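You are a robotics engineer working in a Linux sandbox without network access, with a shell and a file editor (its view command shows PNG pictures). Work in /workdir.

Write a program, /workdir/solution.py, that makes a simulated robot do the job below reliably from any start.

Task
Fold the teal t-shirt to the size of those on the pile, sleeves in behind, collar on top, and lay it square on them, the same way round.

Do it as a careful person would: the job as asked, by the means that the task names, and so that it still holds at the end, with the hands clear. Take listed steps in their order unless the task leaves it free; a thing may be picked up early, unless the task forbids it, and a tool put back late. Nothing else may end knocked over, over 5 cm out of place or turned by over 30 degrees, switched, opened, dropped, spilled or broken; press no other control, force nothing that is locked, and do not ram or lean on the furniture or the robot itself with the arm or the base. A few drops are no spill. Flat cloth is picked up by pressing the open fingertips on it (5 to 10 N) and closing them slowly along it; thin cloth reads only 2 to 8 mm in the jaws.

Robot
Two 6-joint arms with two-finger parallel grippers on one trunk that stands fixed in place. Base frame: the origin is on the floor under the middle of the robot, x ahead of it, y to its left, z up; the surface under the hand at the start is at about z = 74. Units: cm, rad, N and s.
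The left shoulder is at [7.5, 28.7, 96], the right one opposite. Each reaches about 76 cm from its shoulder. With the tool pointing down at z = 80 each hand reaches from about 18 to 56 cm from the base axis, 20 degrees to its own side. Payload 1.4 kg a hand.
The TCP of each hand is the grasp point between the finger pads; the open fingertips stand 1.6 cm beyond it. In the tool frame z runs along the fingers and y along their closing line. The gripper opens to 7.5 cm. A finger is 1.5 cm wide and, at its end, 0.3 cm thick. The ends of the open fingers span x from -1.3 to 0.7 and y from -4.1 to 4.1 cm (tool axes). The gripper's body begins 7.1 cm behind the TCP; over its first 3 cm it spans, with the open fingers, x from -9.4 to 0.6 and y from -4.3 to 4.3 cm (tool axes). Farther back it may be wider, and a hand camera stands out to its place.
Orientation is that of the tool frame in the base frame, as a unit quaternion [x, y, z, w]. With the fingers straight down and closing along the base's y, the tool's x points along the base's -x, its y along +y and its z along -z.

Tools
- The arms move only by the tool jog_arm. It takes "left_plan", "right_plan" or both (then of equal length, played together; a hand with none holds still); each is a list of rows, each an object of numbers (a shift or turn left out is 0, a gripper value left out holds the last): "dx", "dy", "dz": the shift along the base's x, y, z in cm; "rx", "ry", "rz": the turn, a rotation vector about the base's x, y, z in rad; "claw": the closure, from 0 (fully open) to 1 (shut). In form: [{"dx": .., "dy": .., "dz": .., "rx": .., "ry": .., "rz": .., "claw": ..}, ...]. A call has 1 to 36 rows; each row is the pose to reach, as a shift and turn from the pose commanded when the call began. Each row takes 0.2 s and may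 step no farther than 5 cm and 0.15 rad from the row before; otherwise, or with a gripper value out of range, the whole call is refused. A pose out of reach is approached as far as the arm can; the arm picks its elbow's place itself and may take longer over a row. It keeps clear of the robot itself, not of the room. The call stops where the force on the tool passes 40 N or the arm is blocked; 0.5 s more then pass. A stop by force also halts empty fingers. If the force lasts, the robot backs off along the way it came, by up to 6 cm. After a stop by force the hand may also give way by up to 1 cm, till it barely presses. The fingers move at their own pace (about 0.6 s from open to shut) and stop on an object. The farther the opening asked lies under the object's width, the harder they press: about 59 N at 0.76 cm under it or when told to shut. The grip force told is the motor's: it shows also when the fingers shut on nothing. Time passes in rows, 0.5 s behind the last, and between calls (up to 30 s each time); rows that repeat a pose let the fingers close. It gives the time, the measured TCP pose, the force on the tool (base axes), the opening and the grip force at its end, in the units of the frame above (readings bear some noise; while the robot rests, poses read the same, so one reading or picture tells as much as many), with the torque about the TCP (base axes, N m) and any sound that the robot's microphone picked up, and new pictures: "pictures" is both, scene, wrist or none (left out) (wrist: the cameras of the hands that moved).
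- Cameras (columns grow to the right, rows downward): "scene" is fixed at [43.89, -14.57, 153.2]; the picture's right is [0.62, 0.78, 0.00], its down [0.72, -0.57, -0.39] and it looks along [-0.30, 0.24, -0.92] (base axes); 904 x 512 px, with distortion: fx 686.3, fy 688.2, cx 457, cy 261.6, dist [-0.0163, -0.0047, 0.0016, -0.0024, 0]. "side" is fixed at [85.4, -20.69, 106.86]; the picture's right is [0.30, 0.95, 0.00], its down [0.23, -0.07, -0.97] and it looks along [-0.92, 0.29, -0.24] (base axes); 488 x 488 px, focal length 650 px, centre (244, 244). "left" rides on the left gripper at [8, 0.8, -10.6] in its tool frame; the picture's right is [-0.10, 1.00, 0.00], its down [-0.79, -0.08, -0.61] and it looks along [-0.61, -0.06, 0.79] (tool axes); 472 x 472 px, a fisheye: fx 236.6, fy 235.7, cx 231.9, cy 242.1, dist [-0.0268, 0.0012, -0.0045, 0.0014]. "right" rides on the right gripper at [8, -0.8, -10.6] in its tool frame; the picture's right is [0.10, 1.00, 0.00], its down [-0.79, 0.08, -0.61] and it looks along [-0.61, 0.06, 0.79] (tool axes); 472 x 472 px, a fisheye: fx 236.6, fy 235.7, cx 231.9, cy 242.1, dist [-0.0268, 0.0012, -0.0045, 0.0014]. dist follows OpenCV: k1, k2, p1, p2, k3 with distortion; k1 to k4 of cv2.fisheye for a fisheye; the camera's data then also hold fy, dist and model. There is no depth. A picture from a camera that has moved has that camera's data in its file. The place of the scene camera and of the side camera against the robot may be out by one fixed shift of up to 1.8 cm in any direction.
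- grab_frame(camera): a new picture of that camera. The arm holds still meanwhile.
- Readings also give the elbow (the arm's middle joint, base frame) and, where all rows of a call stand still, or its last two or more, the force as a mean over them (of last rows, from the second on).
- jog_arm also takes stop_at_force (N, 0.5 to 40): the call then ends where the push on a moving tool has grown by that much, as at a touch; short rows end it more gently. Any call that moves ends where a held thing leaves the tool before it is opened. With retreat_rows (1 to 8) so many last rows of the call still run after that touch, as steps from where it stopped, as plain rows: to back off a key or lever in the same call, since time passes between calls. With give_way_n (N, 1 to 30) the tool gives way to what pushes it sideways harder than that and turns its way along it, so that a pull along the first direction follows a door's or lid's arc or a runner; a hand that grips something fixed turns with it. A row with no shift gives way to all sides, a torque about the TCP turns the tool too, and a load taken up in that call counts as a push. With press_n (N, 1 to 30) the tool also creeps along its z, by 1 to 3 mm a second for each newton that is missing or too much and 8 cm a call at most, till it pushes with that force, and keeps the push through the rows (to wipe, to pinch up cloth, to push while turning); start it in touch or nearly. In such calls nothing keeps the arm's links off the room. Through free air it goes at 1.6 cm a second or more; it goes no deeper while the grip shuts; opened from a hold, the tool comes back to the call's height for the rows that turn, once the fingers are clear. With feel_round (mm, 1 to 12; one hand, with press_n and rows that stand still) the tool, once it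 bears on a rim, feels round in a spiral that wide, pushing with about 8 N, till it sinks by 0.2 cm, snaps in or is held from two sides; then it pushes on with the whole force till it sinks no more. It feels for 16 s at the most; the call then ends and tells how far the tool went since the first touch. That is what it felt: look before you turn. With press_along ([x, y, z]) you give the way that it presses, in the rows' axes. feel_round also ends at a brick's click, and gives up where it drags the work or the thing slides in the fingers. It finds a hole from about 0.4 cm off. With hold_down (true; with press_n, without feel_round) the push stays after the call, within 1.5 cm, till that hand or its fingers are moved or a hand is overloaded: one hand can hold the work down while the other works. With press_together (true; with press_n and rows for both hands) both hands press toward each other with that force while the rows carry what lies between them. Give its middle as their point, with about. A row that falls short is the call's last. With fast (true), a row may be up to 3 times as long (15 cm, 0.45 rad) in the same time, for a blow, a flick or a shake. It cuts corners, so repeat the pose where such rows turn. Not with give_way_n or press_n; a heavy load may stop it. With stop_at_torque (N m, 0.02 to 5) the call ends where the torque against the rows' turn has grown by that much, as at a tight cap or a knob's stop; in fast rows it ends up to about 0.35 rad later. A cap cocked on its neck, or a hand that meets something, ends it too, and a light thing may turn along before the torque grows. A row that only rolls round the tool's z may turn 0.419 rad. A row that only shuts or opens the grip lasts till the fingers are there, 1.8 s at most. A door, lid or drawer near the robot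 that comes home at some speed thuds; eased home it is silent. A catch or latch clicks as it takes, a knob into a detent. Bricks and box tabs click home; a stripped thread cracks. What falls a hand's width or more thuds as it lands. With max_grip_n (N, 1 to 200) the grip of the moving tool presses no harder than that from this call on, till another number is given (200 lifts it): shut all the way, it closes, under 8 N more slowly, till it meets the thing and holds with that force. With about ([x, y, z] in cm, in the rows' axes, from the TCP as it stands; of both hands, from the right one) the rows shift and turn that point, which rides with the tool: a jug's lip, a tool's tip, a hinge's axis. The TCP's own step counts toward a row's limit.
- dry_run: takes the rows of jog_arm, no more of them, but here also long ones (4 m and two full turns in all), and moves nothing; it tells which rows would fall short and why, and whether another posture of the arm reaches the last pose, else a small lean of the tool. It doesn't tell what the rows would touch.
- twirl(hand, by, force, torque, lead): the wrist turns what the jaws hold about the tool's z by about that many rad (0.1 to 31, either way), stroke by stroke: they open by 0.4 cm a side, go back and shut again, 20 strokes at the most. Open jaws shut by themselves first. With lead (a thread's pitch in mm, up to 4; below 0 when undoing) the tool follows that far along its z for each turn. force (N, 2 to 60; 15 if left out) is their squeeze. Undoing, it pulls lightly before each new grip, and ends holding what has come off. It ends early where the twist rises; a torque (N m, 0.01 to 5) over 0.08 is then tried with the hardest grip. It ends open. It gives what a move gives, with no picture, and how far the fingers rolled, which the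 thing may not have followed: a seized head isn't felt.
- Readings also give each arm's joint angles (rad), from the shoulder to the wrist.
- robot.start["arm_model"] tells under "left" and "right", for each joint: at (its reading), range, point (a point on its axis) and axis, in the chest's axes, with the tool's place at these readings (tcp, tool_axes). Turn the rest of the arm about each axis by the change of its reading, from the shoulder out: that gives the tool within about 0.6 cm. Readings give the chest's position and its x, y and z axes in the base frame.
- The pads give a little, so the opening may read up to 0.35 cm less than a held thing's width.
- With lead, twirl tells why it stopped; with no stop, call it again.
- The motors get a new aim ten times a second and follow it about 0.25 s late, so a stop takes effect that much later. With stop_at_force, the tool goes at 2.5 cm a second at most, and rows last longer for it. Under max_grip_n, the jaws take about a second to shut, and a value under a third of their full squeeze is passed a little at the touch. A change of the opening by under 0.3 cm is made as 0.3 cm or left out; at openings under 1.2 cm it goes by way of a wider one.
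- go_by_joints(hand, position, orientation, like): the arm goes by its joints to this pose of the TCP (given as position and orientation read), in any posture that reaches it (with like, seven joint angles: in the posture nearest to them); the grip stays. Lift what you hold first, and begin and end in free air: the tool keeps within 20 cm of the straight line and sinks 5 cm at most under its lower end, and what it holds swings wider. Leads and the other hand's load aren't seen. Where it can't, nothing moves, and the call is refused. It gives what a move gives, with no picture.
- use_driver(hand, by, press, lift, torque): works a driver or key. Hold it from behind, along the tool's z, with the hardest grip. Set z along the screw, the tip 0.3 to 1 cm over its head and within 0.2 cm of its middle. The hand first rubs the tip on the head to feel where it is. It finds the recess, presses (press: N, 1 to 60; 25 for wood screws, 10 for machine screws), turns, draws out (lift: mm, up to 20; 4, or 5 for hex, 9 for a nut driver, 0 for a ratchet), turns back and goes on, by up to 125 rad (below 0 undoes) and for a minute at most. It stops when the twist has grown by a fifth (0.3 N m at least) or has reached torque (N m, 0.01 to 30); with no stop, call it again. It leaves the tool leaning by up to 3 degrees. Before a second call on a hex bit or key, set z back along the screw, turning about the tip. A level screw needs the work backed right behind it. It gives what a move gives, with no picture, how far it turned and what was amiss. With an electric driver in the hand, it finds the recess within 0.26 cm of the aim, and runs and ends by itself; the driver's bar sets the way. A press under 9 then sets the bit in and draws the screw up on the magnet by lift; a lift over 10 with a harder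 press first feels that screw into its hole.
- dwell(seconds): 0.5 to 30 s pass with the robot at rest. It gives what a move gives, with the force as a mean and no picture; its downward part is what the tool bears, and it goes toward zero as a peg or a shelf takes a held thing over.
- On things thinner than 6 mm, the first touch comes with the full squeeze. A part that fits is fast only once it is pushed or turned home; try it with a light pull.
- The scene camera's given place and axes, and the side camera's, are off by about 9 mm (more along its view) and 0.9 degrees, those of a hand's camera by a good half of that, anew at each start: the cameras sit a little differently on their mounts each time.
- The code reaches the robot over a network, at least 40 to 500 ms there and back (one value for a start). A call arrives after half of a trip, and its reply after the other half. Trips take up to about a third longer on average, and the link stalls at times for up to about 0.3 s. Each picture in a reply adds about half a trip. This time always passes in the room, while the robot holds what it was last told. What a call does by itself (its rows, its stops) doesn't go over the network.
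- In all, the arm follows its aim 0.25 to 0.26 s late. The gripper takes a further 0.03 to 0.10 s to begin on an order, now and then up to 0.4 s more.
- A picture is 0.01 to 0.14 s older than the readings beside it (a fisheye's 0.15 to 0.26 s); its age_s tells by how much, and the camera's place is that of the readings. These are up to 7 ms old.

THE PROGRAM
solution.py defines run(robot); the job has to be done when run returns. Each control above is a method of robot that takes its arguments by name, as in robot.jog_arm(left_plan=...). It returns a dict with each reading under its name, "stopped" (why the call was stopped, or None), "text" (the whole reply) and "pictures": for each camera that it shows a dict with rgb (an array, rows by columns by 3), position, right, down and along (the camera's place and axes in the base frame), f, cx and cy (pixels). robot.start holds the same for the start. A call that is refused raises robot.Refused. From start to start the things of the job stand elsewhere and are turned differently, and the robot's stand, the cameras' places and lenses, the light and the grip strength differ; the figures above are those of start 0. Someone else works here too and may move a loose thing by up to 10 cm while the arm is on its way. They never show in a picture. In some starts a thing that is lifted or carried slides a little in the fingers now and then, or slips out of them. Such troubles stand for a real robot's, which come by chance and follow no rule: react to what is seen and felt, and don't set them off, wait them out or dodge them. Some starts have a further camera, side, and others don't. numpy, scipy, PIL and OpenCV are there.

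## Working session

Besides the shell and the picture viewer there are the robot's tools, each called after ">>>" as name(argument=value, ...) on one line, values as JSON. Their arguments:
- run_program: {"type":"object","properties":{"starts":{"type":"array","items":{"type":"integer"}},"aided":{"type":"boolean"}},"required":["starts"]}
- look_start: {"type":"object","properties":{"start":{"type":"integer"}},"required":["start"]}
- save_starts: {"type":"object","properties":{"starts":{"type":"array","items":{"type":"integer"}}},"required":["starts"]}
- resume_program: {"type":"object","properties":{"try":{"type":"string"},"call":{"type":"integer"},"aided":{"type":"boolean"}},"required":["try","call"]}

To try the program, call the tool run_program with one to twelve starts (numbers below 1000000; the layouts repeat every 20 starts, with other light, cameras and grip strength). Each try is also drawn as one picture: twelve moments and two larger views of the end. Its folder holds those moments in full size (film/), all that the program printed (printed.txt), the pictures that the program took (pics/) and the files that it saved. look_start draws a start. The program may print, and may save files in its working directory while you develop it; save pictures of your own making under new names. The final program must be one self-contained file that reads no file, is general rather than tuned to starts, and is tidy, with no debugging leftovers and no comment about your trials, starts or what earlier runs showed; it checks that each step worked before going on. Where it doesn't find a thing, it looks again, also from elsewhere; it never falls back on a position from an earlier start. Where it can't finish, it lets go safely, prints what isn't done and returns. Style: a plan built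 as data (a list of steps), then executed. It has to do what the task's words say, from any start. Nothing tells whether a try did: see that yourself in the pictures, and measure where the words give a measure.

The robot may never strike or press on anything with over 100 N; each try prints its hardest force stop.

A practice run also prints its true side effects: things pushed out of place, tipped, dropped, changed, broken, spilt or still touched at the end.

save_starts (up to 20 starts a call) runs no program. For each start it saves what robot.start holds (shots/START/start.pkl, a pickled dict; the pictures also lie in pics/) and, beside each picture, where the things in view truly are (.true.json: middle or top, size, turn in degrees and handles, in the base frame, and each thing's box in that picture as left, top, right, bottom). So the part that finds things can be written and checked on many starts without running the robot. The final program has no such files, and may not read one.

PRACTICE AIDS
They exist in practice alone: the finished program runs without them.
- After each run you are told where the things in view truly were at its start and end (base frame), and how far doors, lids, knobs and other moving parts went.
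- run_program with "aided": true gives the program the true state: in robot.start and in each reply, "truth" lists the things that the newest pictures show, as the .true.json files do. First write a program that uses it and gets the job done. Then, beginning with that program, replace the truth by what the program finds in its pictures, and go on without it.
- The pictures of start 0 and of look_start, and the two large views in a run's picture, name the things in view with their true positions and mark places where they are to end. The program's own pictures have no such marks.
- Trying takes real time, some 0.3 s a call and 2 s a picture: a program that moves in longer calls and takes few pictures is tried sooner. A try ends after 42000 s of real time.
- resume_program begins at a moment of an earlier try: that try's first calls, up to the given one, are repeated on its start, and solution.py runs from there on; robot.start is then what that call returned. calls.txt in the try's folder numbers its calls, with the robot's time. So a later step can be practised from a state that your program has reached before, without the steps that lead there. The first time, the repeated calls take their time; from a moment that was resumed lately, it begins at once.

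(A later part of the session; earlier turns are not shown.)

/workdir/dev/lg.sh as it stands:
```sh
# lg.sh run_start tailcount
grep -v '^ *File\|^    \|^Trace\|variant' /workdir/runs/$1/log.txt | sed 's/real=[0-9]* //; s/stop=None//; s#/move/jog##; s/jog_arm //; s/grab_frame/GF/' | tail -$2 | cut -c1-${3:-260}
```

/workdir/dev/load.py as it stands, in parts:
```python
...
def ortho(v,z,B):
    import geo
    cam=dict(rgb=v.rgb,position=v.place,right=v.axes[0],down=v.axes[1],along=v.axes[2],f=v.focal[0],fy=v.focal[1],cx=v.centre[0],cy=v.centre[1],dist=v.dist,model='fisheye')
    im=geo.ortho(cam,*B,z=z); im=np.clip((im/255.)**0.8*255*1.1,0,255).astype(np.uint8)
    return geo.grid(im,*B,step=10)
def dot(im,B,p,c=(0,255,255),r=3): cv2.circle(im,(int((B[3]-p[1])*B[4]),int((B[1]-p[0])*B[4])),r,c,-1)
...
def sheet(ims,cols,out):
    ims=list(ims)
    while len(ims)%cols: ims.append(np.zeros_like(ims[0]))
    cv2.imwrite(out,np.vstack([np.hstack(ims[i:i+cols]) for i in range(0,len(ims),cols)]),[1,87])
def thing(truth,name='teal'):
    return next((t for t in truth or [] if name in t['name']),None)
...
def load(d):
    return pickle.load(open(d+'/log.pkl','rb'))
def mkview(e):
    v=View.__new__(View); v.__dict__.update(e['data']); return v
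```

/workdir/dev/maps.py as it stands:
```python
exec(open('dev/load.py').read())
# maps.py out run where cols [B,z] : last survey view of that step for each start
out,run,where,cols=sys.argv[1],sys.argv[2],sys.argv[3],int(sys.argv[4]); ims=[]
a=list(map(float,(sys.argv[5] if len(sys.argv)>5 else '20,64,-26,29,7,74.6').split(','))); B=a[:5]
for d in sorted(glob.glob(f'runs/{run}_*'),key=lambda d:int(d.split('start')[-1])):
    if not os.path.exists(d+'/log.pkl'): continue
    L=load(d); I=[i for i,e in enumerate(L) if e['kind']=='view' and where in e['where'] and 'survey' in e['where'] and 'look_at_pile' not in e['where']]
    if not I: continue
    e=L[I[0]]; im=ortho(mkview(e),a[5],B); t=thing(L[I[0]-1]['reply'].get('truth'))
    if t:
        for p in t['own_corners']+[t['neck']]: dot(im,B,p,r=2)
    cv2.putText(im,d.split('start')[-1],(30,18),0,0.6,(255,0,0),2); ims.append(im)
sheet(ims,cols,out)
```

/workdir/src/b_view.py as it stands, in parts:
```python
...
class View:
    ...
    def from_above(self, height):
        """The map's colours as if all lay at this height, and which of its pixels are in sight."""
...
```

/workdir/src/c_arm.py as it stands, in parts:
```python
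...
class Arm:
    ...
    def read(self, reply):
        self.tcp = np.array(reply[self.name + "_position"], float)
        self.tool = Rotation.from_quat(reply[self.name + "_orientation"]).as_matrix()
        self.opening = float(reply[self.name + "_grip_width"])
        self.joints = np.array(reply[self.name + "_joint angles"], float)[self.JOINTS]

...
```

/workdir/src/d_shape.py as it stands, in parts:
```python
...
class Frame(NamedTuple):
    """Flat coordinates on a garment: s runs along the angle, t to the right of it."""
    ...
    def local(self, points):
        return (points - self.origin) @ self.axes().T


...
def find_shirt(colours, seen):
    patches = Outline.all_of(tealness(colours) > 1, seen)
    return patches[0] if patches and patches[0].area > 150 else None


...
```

View /workdir/view/f.jpg

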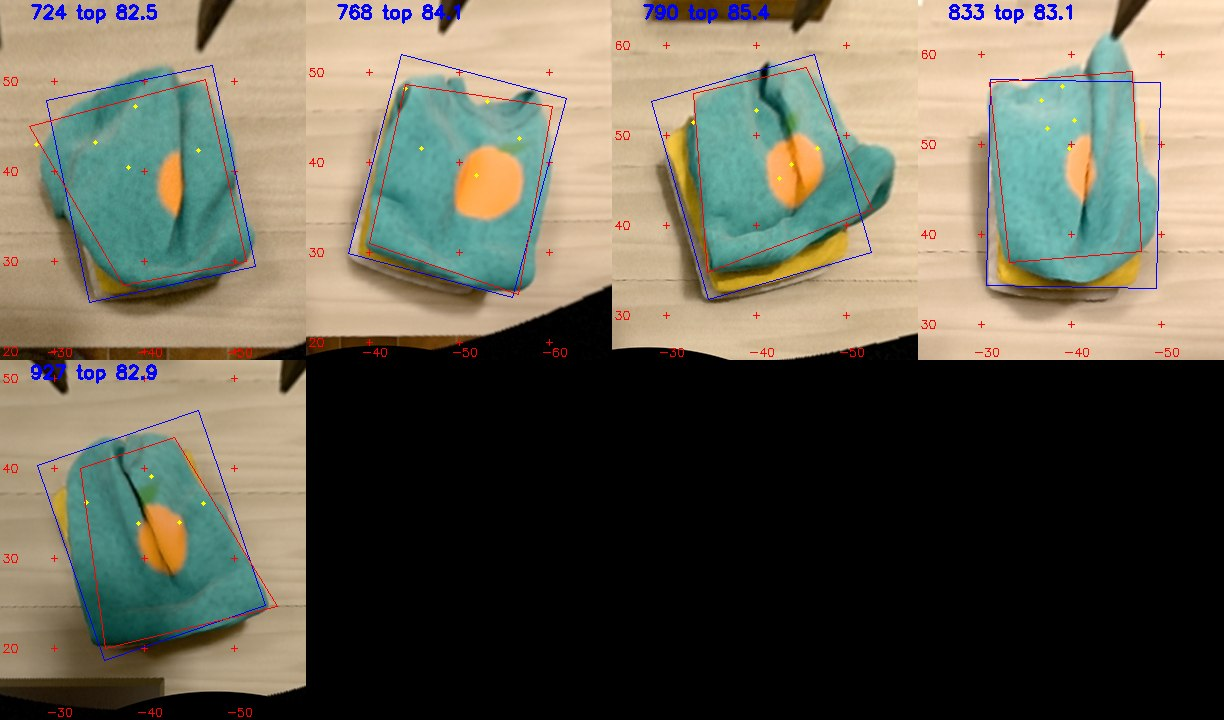

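View /workdir/view/s.jpg

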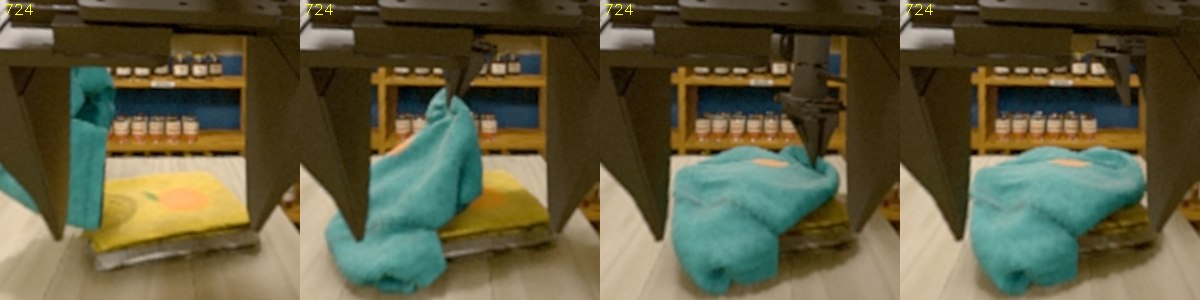

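```bash
cd /workdir; cat > dev/x1.py <<'E'
exec(open('dev/load.py').read())
for k in (724,768,790,833,927):
    L=load(f'runs/011_start{k}')
    for e in L:
        if e['kind']=='grab_frame' and 'fold_in_half/look' in e['where']:
            print(k,thing(e['reply']['truth']))
        if e['kind']=='note' and e['tag'] in('packet',): print({a:b for a,b in e.items() if a not in('kind','where')})
print([t for t in L[-2]['reply']['truth'] if 'folded' in t['name']])
E
python dev/x1.py; cat dev/e6.py; ls runs | grep '^010' | head -3; head -c 1500 runs/010_*/printed.txt | head -30; python - <<'E'
import pickle
s=pickle.load(open('/workdir/shots/0/start.pkl','rb')); print(s['arm_model']['left'])
E
```

```text
724 {'name': 'teal t-shirt', 'centre': [34.2, -5.9, 75.3], 'corners': [[43.4, -18.3, 74.7], [44.5, 2.8, 75.7], [25.9, 4.7, 75.8], [22.8, -15.2, 76.0]], 'top_z': 78.4, 'own_corners': [[27.5, -12.8, 75.3], [39.4, -14.2, 75.2], [31.5, -10.4, 76.3], [35.2, -7.5, 74.5]], 'lies_open': 0.31, 'neck': [32.4, -18.1, 74.2]}
{'tag': 'packet', 'box': [array([34.3, -6.9]), np.float64(-98.0)], 'length': np.float64(22.825680601203132), 'width': np.float64(20.651960561247)}
768 {'name': 'teal t-shirt', 'centre': [33.7, -6.6, 75.3], 'corners': [[23.9, -15.9, 74.7], [43.0, -17.9, 74.7], [43.1, 2.1, 75.1], [25.5, 2.4, 75.6]], 'top_z': 79.3, 'own_corners': [[30.6, -10.3, 78.6], [37.5, -12.9, 77.7], [28.7, -11.5, 75.8], [36.0, -7.3, 74.5]], 'lies_open': 0.27, 'neck': [34.1, -17.6, 74.2]}
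{'tag': 'packet', 'box': [array([33.9, -8.9]), np.float64(-92.0)], 'length': np.float64(20.402389871572495), 'width': np.float64(19.434724896917544)}
790 {'name': 'teal t-shirt', 'centre': [33.7, -6.6, 75.2], 'corners': [[43.9, -18.0, 75.1], [44.5, 1.9, 75.3], [24.6, 4.1, 75.1], [22.6, -16.7, 74.6]], 'top_z': 79.5, 'own_corners': [[27.6, -13.0, 76.2], [37.5, -12.4, 78.2], [34.8, -8.2, 75.3], [34.7, -7.8, 74.5]], 'lies_open': 0.32, 'neck': [33.1, -18.5, 74.2]}
{'tag': 'packet', 'box': [array([33.5, -7.5]), np.float64(-97.0)], 'length': np.float64(22.22758241559299), 'width': np.float64(21.506086584503763)}
833 {'name': 'teal t-shirt', 'centre': [35.4, -6.0, 75.2], 'corners': [[44.7, -17.8, 75.2], [46.1, 3.0, 75.4], [27.4, 4.5, 75.5], [23.8, -15.9, 75.2]], 'top_z': 78.6, 'own_corners': [[30.7, -8.6, 77.8], [40.6, -12.3, 77.9], [32.3, -10.3, 75.8], [36.6, -8.0, 74.5]], 'lies_open': 0.32, 'neck': [34.1, -18.1, 74.2]}
{'tag': 'packet', 'box': [array([35.6, -6.7]), np.float64(-96.0)], 'length': np.float64(22.119621133243793), 'width': np.float64(21.6617951062243)}
927 {'name': 'teal t-shirt', 'centre': [31.9, -5.7, 75.3], 'corners': [[22.0, -16.3, 74.8], [42.5, -17.1, 74.7], [41.7, 3.9, 76.2], [22.3, 3.5, 76.1]], 'top_z': 78.3, 'own_corners': [[26.9, -13.5, 76.5], [37.1, -13.2, 75.6], [28.6, -10.6, 75.9], [33.9, -7.1, 74.5]], 'lies_open': 0.31, 'neck': [32.5, -17.7, 74.2]}
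{'tag': 'packet', 'box': [array([32.5, -8.1]), np.float64(-91.0)], 'length': np.float64(22.105112428610767), 'width': np.float64(19.913182352228862)}
[{'name': 'folded yellow t-shirt', 'centre': [32.5, -40.8, 77.1], 'size': [18.9, 22.9, 2.1], 'yaw': -71.0, 'tilt': 0, 'foot_top_z': [76.1, 78.2]}, {'name': 'folded white t-shirt', 'centre': [32.3, -40.3, 75.0], 'size': [18.9, 22.9, 2.1], 'yaw': -74.0, 'tilt': 0, 'foot_top_z': [73.8, 76.2]}]

import os,pickle
def run(robot):
    H=Hands(robot); k=int(os.getcwd().split('start')[-1]); out=[]
    xn=(25,27.5)[k%2]
    H.move({'left':[Goal(np.array([xn+16,26,88]),pointing(-40,15),4)],'right':[Goal(np.array([xn+1,15,86]),pointing(60,28),4)]},step=4.5)
    Ls=[((y,l,y),(y2,32,h2)) for y,l in ((-15,0),(-35,0),(-45,12)) for y2,h2 in ((10,-80),(-15,-80),(-35,-80),(-35,-55))]
    Rs=[((y,28,y),e) for y in (45,60) for e in ((0,30,95),(20,30,95),(35,20,90),(35,32,100),(50,20,90),(50,32,90),(65,30,80))]
    parts=np.linspace(0,1,10); ys=22.5-35*parts; zs=74.3+3*parts+13*(1-np.abs(2*parts-1)**1.5)
    for a in Ls:
        for b in Rs:
            plans={}
            for h,o,x in (('left',a,xn+15.5),('right',b,xn)):
                p0,R0=H[h].aim; rows=[]
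                for y,z,p in zip(ys,zs,parts):
                    R=between(Goal(p0,pointing(*o[0]),0),Goal(p0,pointing(*o[1]),0),p).tool
                    rows.append(dict(zip(('dx','dy','dz','rx','ry','rz'),map(float,(*(np.array([x,y,z])-TIP*R[:,2]-p0),*turn_vector(R@R0.T))))))
                plans[h+'_plan']=rows
            try: t=robot.dry_run(**plans)['text']
            except robot.Refused as e: t='REFUSED'+str(e)
            out.append((xn,a,b,t))
    pickle.dump(out,open('dry.pkl','wb'))
010_start0
010_start1
==> runs/010_start0/printed.txt <==

==> runs/010_start1/printed.txt <==
{'at': [0.69691, 0.13963, 0.0, 1.55107, 1.43518, 1.55142, 0.67893], 'range': [[-2.58309, 3.01942], [-1.53589, 2.05949], [0.0, 0.0], [0.03491, 3.05433], [-1.53589, 1.53589], [0.03491, 3.10669], [-2.05949, 2.05949]], 'point': [[6.0, 30.0, -4.09], [7.53, 28.71, 0.0], [7.53, 28.71, 0.0], [10.35, 26.36, 26.14], [29.55, 10.28, 29.17], [32.67, 7.68, 21.83], [29.64, 10.12, 18.24]], 'axis': [[0.0, 0.0, -1.0], [0.6418, 0.7668, 0.0], [0.0, 0.0, 0.0], [0.6418, 0.7668, 0.0], [0.6418, 0.7668, 0.0], [0.7667, -0.6418, 0.0158], [0.0003, 0.025, 0.9997]], 'slides': [False, False, False, False, False, False, False], 'tcp': [25.24, 9.88, 5.15], 'tool_axes': [[-0.9998, 0.0181, -0.0002], [0.0181, 0.9995, -0.025], [-0.0003, -0.025, -0.9997]]}
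```

```bash
cd /workdir; python - <<'E'
import pickle,glob,collections
for f in glob.glob('runs/010_*/dry.pkl'):
    o=pickle.load(open(f,'rb'))
    seen=set()
    for xn,a,b,t in o:
        k=t[-60:]
        if k not in seen and len(seen)<5: seen.add(k); print(xn,a,b,repr(t[:700]))
    break
E
grep -h -i "approached\|cut short" runs/011*/log.txt | cut -c1-400 | sort | uniq | head; cat > dev/x2.py <<'E'
exec(open('dev/load.py').read())
for d in sorted(glob.glob('runs/0*_start*/log.pkl'))[-12:]:
    L=load(d[:-8])
    y=next(( [t for t in e['reply']['truth'] if 'folded' in t['name']] for e in L if e['kind']=='grab_frame' and 'pile' in e['where']),None)
    print(d[5:-8],[(t['name'][7:12],t['centre'],t['size'],t['yaw']) for t in y])
E
python dev/x2.py; python dev/maps.py view/m.jpg 011 fold_in_half 5 18,50,-24,12,8,76
```

```text
25 ((-15, 0, -15), (10, 32, -80)) ((45, 28, 45), (0, 30, 95)) "right hand would fall short: row 1, 2 (row 1: the arm would meet the robot's body; short by 5.4 cm and 0.105 rad; another posture of the arm reaches the last pose)"
25 ((-15, 0, -15), (10, 32, -80)) ((60, 28, 60), (0, 30, 95)) 'every row is in reach'
    raise Trouble("a move was cut short: " + cut_short)
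<run_path>.Trouble: a move was cut short: left hand out of reach, approached as far as the arm can: row 13 (row 13: the arm would meet the other arm; short by 0.3 cm and 0.052 rad)
<run_path>.Trouble: a move was cut short: right hand out of reach, approached as far as the arm can: row 11 (row 11: the arm would meet the other arm; short by 0.9 cm and 0.017 rad)
<run_path>.Trouble: a move was cut short: right hand out of reach, approached as far as the arm can: row 9 (row 9: the arm would meet the robot's body; short by 0.6 cm and 0.017 rad)
011_start724 [('yello', [38.6, -40.8, 77.1], [18.9, 22.9, 2.1], -78.0), ('white', [38.5, -39.9, 75.0], [18.9, 22.9, 2.1], -80.0)]
011_start746 [('yello', [44.9, -46.7, 77.1], [18.9, 22.9, 2.1], -95.0), ('white', [44.7, -46.8, 75.0], [18.9, 22.9, 2.1], -98.0)]
011_start768 [('yello', [38.4, -49.8, 77.1], [18.9, 22.9, 2.1], -105.0), ('white', [38.2, -49.6, 75.0], [18.9, 22.9, 2.1], -107.0)]
011_start790 [('yello', [45.3, -40.6, 77.1], [18.9, 22.9, 2.1], -74.0), ('white', [45.2, -39.9, 75.0], [18.9, 22.9, 2.1], -76.0)]
011_start811 [('yello', [50.4, -49.9, 77.1], [18.9, 22.9, 2.1], -87.0), ('white', [50.5, -49.5, 75.0], [18.9, 22.9, 2.1], -89.0)]
011_start833 [('yello', [45.6, -40.3, 77.1], [18.9, 22.9, 2.1], -91.0), ('white', [45.4, -40.1, 75.0], [18.9, 22.9, 2.1], -93.0)]
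011_start855 [('yello', [40.2, -36.1, 77.1], [18.9, 22.9, 2.1], -91.0), ('white', [40.0, -36.0, 75.0], [18.9, 22.9, 2.1], -94.0)]
011_start877 [('yello', [40.4, -47.6, 77.1], [18.9, 22.9, 2.1], -74.0), ('white', [40.2, -46.8, 75.0], [18.9, 22.9, 2.1], -76.0)]
011_start883 [('yello', [48.0, -37.9, 77.1], [18.9, 22.9, 2.1], -122.0), ('white', [47.8, -37.1, 75.0], [18.9, 22.9, 2.1], -124.0)]
011_start905 [('yello', [36.0, -27.9, 77.1], [18.9, 22.9, 2.1], -92.0), ('white', [35.9, -27.8, 75.0], [18.9, 22.9, 2.1], -95.0)]
011_start927 [('yello', [32.5, -40.8, 77.1], [18.9, 22.9, 2.1], -71.0), ('white', [32.3, -40.3, 75.0], [18.9, 22.9, 2.1], -74.0)]
011_start958 [('yello', [41.9, -34.5, 77.1], [18.9, 22.9, 2.1], -84.0), ('white', [41.9, -33.8, 75.0], [18.9, 22.9, 2.1], -86.0)]
```

View /workdir/view/m.jpg

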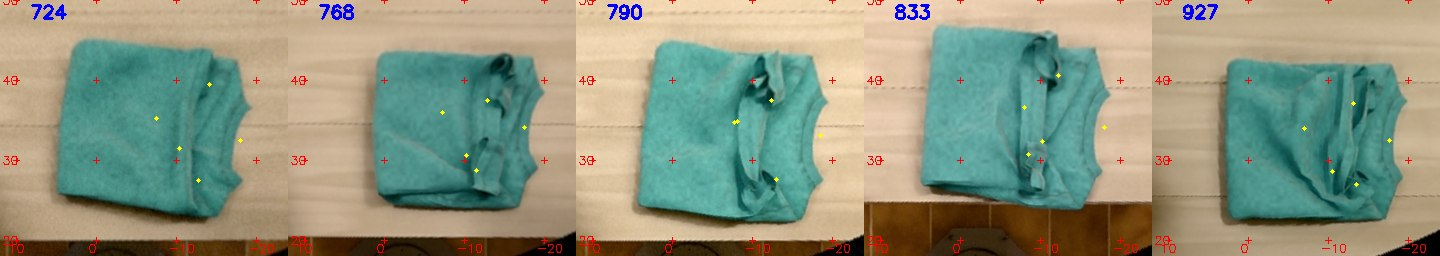

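```bash
cd /workdir; for k in 724 746 768 790 811 833 855 877 883 905 927 958; do echo "== $k"; grep -h "# place\|# flat\|# strip" runs/011_start$k/log.txt | cut -c5-250; done; python dev/maps.py view/m.jpg 011 fold_far_side 5 18,52,-24,30,5.5,75
```

```text
== 724
place {'near': 26.0, 'right': -17.5, 'room': [19.5, 66.25]}
flat {'frame': [[32.38, -20.0], 86.48], 'hem': [41.61, 16.85], 'cuff': [9.32, 25.35]}
strip {'frame': [[32.5, -19.88], 85.67], 'hem': {1: 42.54, -1: 43.4}, 'widths': [[10.44, -9.03], [10.35, -8.29], [10.21, -8.6], [10.13, -8.47], [10.49, -8.38]]}
== 746
place {'near': 26.0, 'right': -17.5, 'room': [19.5, 66.5]}
flat {'frame': [[34.25, -20.12], 92.69], 'hem': [41.64, 16.72], 'cuff': [9.19, 25.46]}
strip {'frame': [[35.75, -19.38], 90.49], 'hem': {1: 42.46, -1: 43.04}, 'widths': [[9.31, -10.44], [8.86, -10.12], [8.45, -10.05], [8.03, -9.23], [7.85, -9.17]]}
== 768
place {'near': 26.0, 'right': -17.5, 'room': [20.25, 66.0]}
flat {'frame': [[33.5, -20.12], 90.0], 'hem': [40.62, 17.75], 'cuff': [8.38, 25.75]}
strip {'frame': [[34.25, -19.62], 88.16], 'hem': {1: 40.81, -1: 42.47}, 'widths': [[8.78, -9.74], [8.27, -9.22], [7.77, -8.98], [7.51, -8.45], [8.57, -7.93]]}
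== 790
place {'near': 26.0, 'right': -17.5, 'room': [19.5, 66.5]}
flat {'frame': [[33.12, -20.0], 88.81], 'hem': [42.85, 16.49], 'cuff': [11.03, 25.4]}
strip {'frame': [[33.12, -19.62], 86.73], 'hem': {1: 43.16, -1: 42.94}, 'widths': [[10.49, -10.24], [10.03, -9.75], [9.93, -9.77], [9.73, -9.41], [9.44, -9.28]]}
== 811
place {'near': 27.0, 'right': -17.5, 'room': [24.5, 71.0]}
flat {'frame': [[34.12, -19.62], 86.52], 'hem': [42.02, 17.61], 'cuff': [9.47, 26.1]}
== 833
place {'near': 27.25, 'right': -17.5, 'room': [24.75, 72.25]}
flat {'frame': [[35.0, -19.12], 88.02], 'hem': [42.22, 16.55], 'cuff': [9.5, 25.19]}
strip {'frame': [[34.38, -19.12], 86.43], 'hem': {1: 42.66, -1: 42.89}, 'widths': [[10.4, -9.39], [10.47, -8.61], [10.33, -8.44], [10.06, -8.34], [9.5, -8.51]]}
== 855
place {'near': 26.0, 'right': -17.5, 'room': [20.0, 66.25]}
flat {'frame': [[33.25, -20.0], 94.85], 'hem': [40.15, 17.7], 'cuff': [7.15, 25.19]}
strip {'frame': [[33.25, -20.12], 90.94], 'hem': {1: 41.56, -1: 42.1}, 'widths': [[9.85, -8.62], [9.02, -8.01], [8.4, -7.88], [8.49, -7.24], [7.91, -6.37]]}
== 877
place {'near': 26.0, 'right': -17.5, 'room': [17.25, 60.5]}
flat {'frame': [[46.5, -17.25], 89.92], 'hem': [38.26, 4.69], 'cuff': [6.02, 10.24]}
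strip {'frame': [[36.12, -12.5], 70.03], 'hem': {1: 42.68, -1: 42.38}, 'widths': [[22.65, -6.93], [21.08, -6.8], [18.46, -6.66], [18.79, -6.04], [13.56, -5.05]]}
== 883
place {'near': 26.0, 'right': -16.46, 'room': [19.5, 67.25]}
flat {'frame': [[35.12, -17.5], 90.21], 'hem': [43.19, 17.53], 'cuff': [9.65, 26.41]}
== 905
place {'near': 26.0, 'right': -11.0, 'room': [16.5, 62.5]}
flat {'frame': [[33.12, -14.0], 87.39], 'hem': [42.77, 15.94], 'cuff': [11.15, 24.89]}
strip {'frame': [[33.25, -13.88], 85.29], 'hem': {1: 42.93, -1: 42.62}, 'widths': [[9.63, -10.54], [9.72, -10.74], [9.85, -10.92], [9.88, -10.88], [9.9, -10.86]]}
== 927
place {'near': 24.5, 'right': -17.5, 'room': [17.5, 57.0]}
flat {'frame': [[31.5, -20.25], 89.97], 'hem': [39.76, 17.48], 'cuff': [7.26, 25.25]}
strip {'frame': [[32.38, -20.5], 87.21], 'hem': {1: 41.54, -1: 43.24}, 'widths': [[9.5, -9.98], [9.15, -9.45], [8.51, -9.27], [8.62, -8.86], [7.77, -8.56]]}
== 958
place {'near': 27.0, 'right': -16.32, 'room': [24.5, 72.25]}
flat {'frame': [[34.5, -18.75], 93.62], 'hem': [41.69, 18.17], 'cuff': [7.56, 27.03]}
strip {'frame': [[35.0, -18.25], 90.41], 'hem': {1: 41.97, -1: 43.53}, 'widths': [[9.79, -10.33], [9.1, -7.89], [8.42, -7.59], [8.47, -7.53], [8.02, -7.22]]}
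```

View /workdir/view/m.jpg

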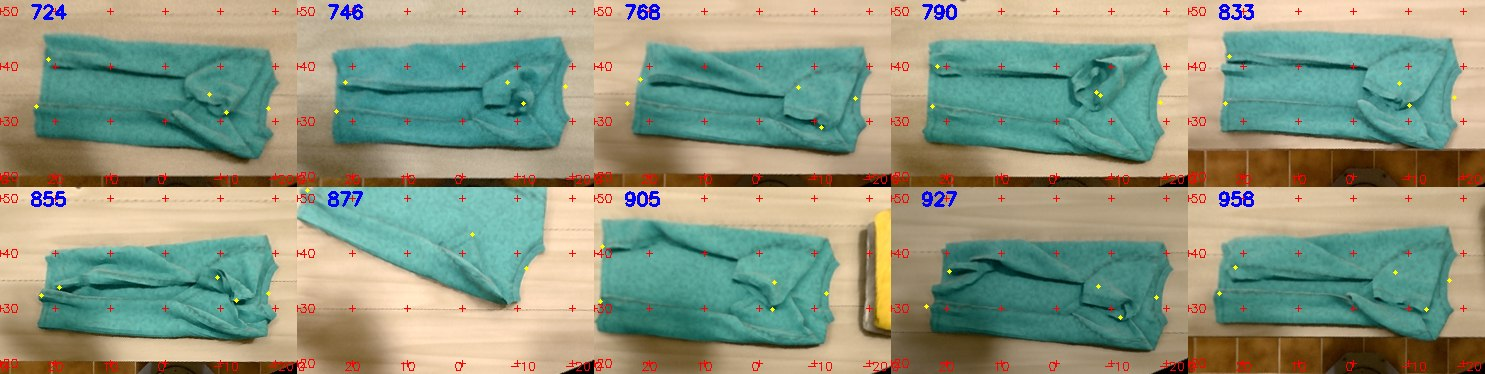

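```bash
cd /workdir; cat > dev/x3.py <<'E'
exec(open('dev/load.py').read())
L=load('runs/'+sys.argv[1]); ims=[]; B=list(map(float,(sys.argv[3] if len(sys.argv)>3 else '15,70,-35,35,4.3').split(',')))
for i,e in enumerate(L):
    if e['kind']=='view' and i>2 and (len(sys.argv)<3 or sys.argv[2] in e['where']):
        im=ortho(mkview(e),float(sys.argv[4]) if len(sys.argv)>4 else 74.8,B); t=thing(L[i-1].get('reply',{}).get('truth'))
        if t:
            for p in t['own_corners']+[t['neck']]: dot(im,B,p,r=2)
        cv2.putText(im,f"{L[i-1].get('n')} {e['name'][0]} "+e['where'].split('/')[0],(30,18),0,0.5,(255,0,0),2); ims.append(im)
sheet(ims,min(len(ims),5),'view/m.jpg')
E
python dev/x3.py 011_start877; sh dev/lg.sh 011_start877 70 200 | grep -v miss | head -40
```

```text
1 find_things/look_at_pile/survey t=2.9  | l n=11 p=[33.22, 36.22, 94.59] F=[-2.6, 0.0, -0.9] w=7.52 g=0.1 | r n=11 p=[33.79, -36.97, 100.83] F=[2.7, 0.8, 1.1] w=7.52 g=0.0
2 GF find_things/look_at_pile/survey/view t=None 
  # pile {'pile': [[29.92, -51.33], 18.83], 'size': [22.54, 18.57]}
3 find_things/look_at_shirt/survey t=5.5  | l n=9 p=[32.65, 36.15, 94.89] F=[3.3, 0.0, 0.9] w=7.52 g=0.0 | r n=9 p=[29.3, -2.94, 102.45] F=[-1.2, -3.4, -2.5] w=7.52 g=0.0
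4 GF find_things/look_at_shirt/survey/view t=None 
5 GF find_things/view t=None 
6 lay_out/pinch t=10.1  | l n=18 p=[38.71, 6.63, 81.99] F=[-2.7, 3.3, 0.0] w=4.48 g=0.1 | r n=18 p=[34.79, -29.71, 81.47] F=[0.4, 0.4, 1.5] w=5.0 g=0.1
7 GF lay_out/pinch/view t=None 
  # slip {'name': 'left', 'slip': [-0.18, 0.14, 0.12], 'doubt': 0.0, 'goal': [38.85, 6.63, 74.2]}
8 GF lay_out/pinch/view t=None 
  # slip {'name': 'right', 'slip': [-0.52, 1.09, -0.63], 'doubt': 0.0, 'goal': [34.68, -29.84, 74.2]}
9 lay_out/pinch t=13.0  | l n=9 p=[39.09, 6.39, 76.11] F=[-1.4, -0.6, 11.8] w=4.48 g=0.6 | r n=9 p=[35.09, -30.77, 75.54] F=[-2.3, 1.2, 12.4] w=4.96 g=0.1
  # sunk {'sunk': {'left': -0.51, 'right': 0.04}}
10 lay_out/pinch t=14.5  | l n=2 p=[38.9, 6.58, 76.04] F=[-2.0, 0.4, 13.2] w=0.28 g=55.8 | r n=2 p=[36.4, -30.62, 75.55] F=[-3.0, 1.4, 7.3] w=0.24 g=53.9
  # held {'widths': {'left': 0.28, 'right': 0.24}}
  # place {'near': 26.0, 'right': -17.5, 'room': [17.25, 60.5]}
11 lay_out t=18.3  | l n=16 p=[52.73, 21.62, 114.38] F=[-3.8, 0.2, -2.6] w=0.28 g=55.9 | r n=16 p=[52.71, -16.99, 113.4] F=[-3.1, -0.4, -3.3] w=0.24 g=53.2
12 lay_out t=22.7  | l n=19 p=[30.04, 21.86, 77.58] F=[-2.1, 0.1, 0.8] w=0.28 g=55.7 | r n=19 p=[28.23, -17.38, 77.08] F=[0.2, 0.5, 2.0] w=0.24 g=53.4
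13 lay_out/let_go t=24.7  | l n=7 p=[32.85, 21.97, 86.84] F=[0.8, -0.1, -1.8] w=3.48 g=0.1 | r n=7 p=[29.63, -17.2, 86.49] F=[0.7, -0.4, -1.1] w=3.56 g=0.0
14 lay_out/look_at_shirt/survey t=28.3  | l n=15 p=[32.72, 36.01, 94.67] F=[-3.3, -0.3, -1.3] w=7.48 g=0.0 | r n=15 p=[29.47, -2.89, 102.34] F=[-1.8, -3.7, -3.2] w=7.52 g=0.0
15 GF lay_out/look_at_shirt/survey/view t=None 
  # flat {'frame': [[46.5, -17.25], 89.92], 'hem': [38.26, 4.69], 'cuff': [6.02, 10.24]}
16 fold_far_side/pinch t=31.7  | l n=13 p=[50.36, 18.91, 81.86] F=[-4.8, 3.0, 0.1] w=4.48 g=0.1 | r n=13 p=[55.37, -12.22, 81.69] F=[-5.9, -1.2, -0.6] w=4.48 g=0.1
17 GF fold_far_side/pinch/view t=None 
  # slip {'name': 'left', 'slip': [-0.1, -0.12, -0.18], 'doubt': 0.0, 'goal': [50.65, 19.0, 74.2]}
18 GF fold_far_side/pinch/view t=None 
  # slip {'name': 'right', 'slip': [-0.52, -1.09, 0.44], 'doubt': 0.0, 'goal': [55.75, -11.25, 74.2]}
19 fold_far_side/pinch t=34.5  | l n=9 p=[51.0, 18.92, 75.91] F=[1.0, -1.8, 9.7] w=4.48 g=0.1 | r n=9 p=[56.02, -10.96, 75.96] F=[-4.4, -3.0, 12.0] w=4.48 g=0.0
  # sunk {'sunk': {'left': -0.31, 'right': -0.53}}
20 fold_far_side/pinch t=36.0  | l n=2 p=[49.82, 19.27, 75.81] F=[0.1, -0.8, 11.1] w=0.24 g=56.2 | r n=2 p=[55.51, -10.58, 75.98] F=[-2.5, 0.7, 10.1] w=0.24 g=55.3
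  # held {'widths': {'left': 0.24, 'right': 0.24}}
21 fold_far_side t=38.6  | l n=9 p=[65.31, 18.7, 78.96] F=[-3.5, 1.0, 1.0] w=0.24 g=56.7 | r n=9 p=[59.35, -11.23, 76.83] F=[4.4, 2.7, -2.2] w=0.2 g=55.4
22 fold_far_side/let_go t=40.6  | l n=7 p=[63.13, 19.22, 86.81] F=[-0.3, -0.4, -0.7] w=3.52 g=0.1 | r n=7 p=[57.46, -11.28, 86.73] F=[-0.3, 0.8, -0.5] w=3.52 g=0.1
23 fold_far_side/look_at_shirt/survey t=44.3  | l n=15 p=[32.74, 36.02, 94.91] F=[3.5, 0.1, 0.8] w=7.52 g=0.0 | r n=15 p=[31.48, -1.26, 100.56] F=[2.7, 2.9, 1.1] w=7.52 g=0.1
24 GF fold_far_side/look_at_shirt/survey/view t=None 
25 fold_far_side/look_at_shirt/survey t=45.7  | l n=3 p=[33.03, 36.05, 94.33] F=[-0.6, -0.7, 1.2] w=7.52 g=0.1 | r n=3 p=[27.17, -8.44, 103.04] F=[1.3, 2.0, 0.6] w=7.52 g=0.1
26 GF fold_far_side/look_at_shirt/survey/view t=None 
27 fold_far_side/look_at_shirt/survey t=47.2  | l n=4 p=[32.66, 36.05, 94.68] F=[3.3, 0.3, 0.7] w=7.52 g=0.0 | r n=4 p=[29.35, -3.03, 102.63] F=[-2.1, -2.9, -1.8] w=7.52 g=0.1
28 GF fold_far_side/look_at_shirt/survey/view t=None 
29 fold_far_side/look_at_shirt/survey t=48.8  | l n=4 p=[33.0, 36.08, 94.52] F=[0.9, 0.4, 1.5] w=7.52 g=0.1 | r n=4 p=[35.52, -7.23, 100.4] F=[-0.4, 0.0, 1.0] w=7.52 g=0.2
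```

View /workdir/view/m.jpg

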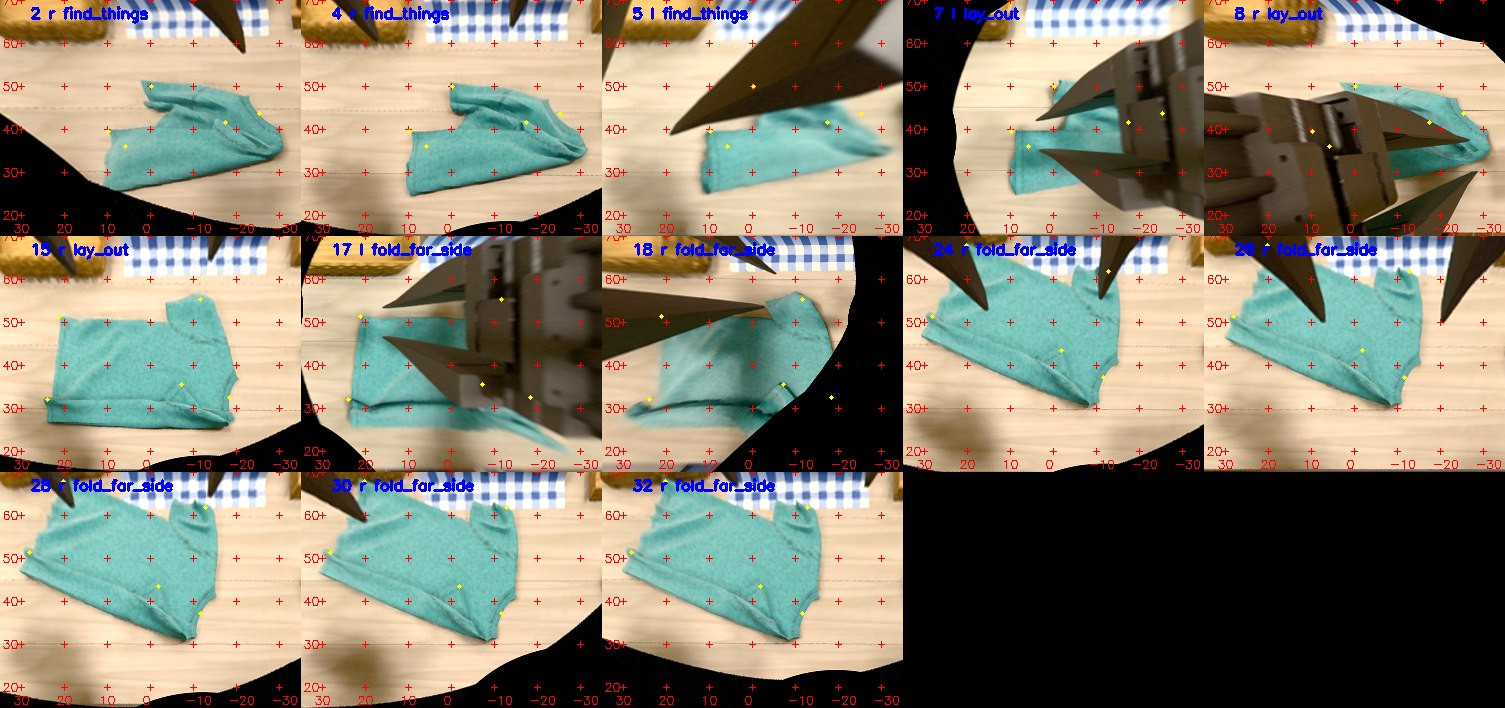

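```bash
cd /workdir; cat > dev/x4.py <<'E'
exec(open('dev/load.py').read())
P=[]
for d in sorted(glob.glob('runs/011_*')):
    L=load(d)
    for i,e in enumerate(L):
        if e['kind']=='note' and e['tag']=='strip' and '877' not in d:
            v=[x for x in L[:i] if x['kind']=='view'][-1]; o=find_shirt(*mkview(v).from_above(74.8)); F=Frame(*e['frame']); l=F.local(o.points); l=l[l[:,0]<5]
            P.append([np.median(l[np.abs(l[:,1]-t)<0.3,0]) if (np.abs(l[:,1]-t)<0.3).any() else np.nan for t in np.arange(-9,9.1,0.75)])
print(np.arange(-9,9.1,0.75)); print(np.array(P)); print(np.nanmedian(P,0))
E
python dev/x4.py
```

```text
[-9.  -8.2 -7.5 -6.8 -6.  -5.2 -4.5 -3.8 -3.  -2.2 -1.5 -0.8  0.   0.8  1.5  2.2  3.   3.8  4.5  5.2  6.   6.8  7.5  8.2  9. ]
[[ 2.7  1.8  1.6  1.4  0.8  0.1  0.   1.   1.4  1.5  1.5  1.3  1.4  1.2  1.1  0.9  0.6  0.4 -0.   0.3  0.6  0.9  0.9  1.3  1.6]
 [ 1.7  1.4  1.2  0.9  0.4  0.2  0.4  0.7  0.9  1.1  1.1  1.1  1.1  1.1  1.1  1.1  0.8  0.6  0.1 -0.2  0.1  0.6  0.8  1.1  1.3]
 [ 2.1  1.9  1.6  1.4  0.9  0.2  0.2  0.5  1.   1.3  1.3  1.4  1.4  1.1  1.2  0.9  0.7  0.3 -0.2 -0.2  0.3  0.6  0.6  0.9  2.8]
 [ 1.6  1.4  1.2  1.   0.5 -0.2  0.1  0.5  1.   1.3  1.3  1.3  1.4  1.4  1.3  1.3  1.   0.8  0.3  0.2  0.6  1.   1.2  1.6  1.9]
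 [ 2.1  1.6  1.2  1.1  0.9  0.2  0.4  1.1  1.2  1.5  1.5  1.6  1.4  1.4  1.3  1.3  0.9  0.6  0.   0.1  0.5  0.8  1.1  1.3  1.7]
 [ nan  3.3  1.7  1.7  1.5  0.7  0.2  0.4  0.9  1.7  1.6  1.4  1.4  1.4  1.1  0.8  0.6  0.1 -0.2  0.3  0.5  0.5  0.8  1.   1.2]
 [ 1.3  1.2  1.1  1.1  0.6 -0.   0.3  0.7  1.1  1.2  1.3  1.3  1.4  1.2  1.3  1.1  0.9  0.7  0.   0.1  0.6  1.2  1.5  1.8  2.1]
 [ 1.8  1.6  1.4  1.   1.   0.4  0.3  0.6  1.1  1.4  1.4  1.2  1.2  1.3  1.1  0.9  0.6  0.3 -0.2 -0.1  0.3  0.6  0.9  0.9  1.3]
 [ 2.3  2.1  1.6  1.3  0.8  0.3  0.8  1.   1.3  1.3  1.3  1.3  1.2  1.   1.   0.7  0.5  0.2 -0.3 -0.3  0.2  0.2  0.4  0.7  0.9]]
[ 1.9  1.6  1.4  1.1  0.8  0.2  0.3  0.7  1.1  1.3  1.3  1.3  1.4  1.2  1.1  0.9  0.7  0.4 -0.   0.1  0.5  0.6  0.9  1.1  1.6]
```

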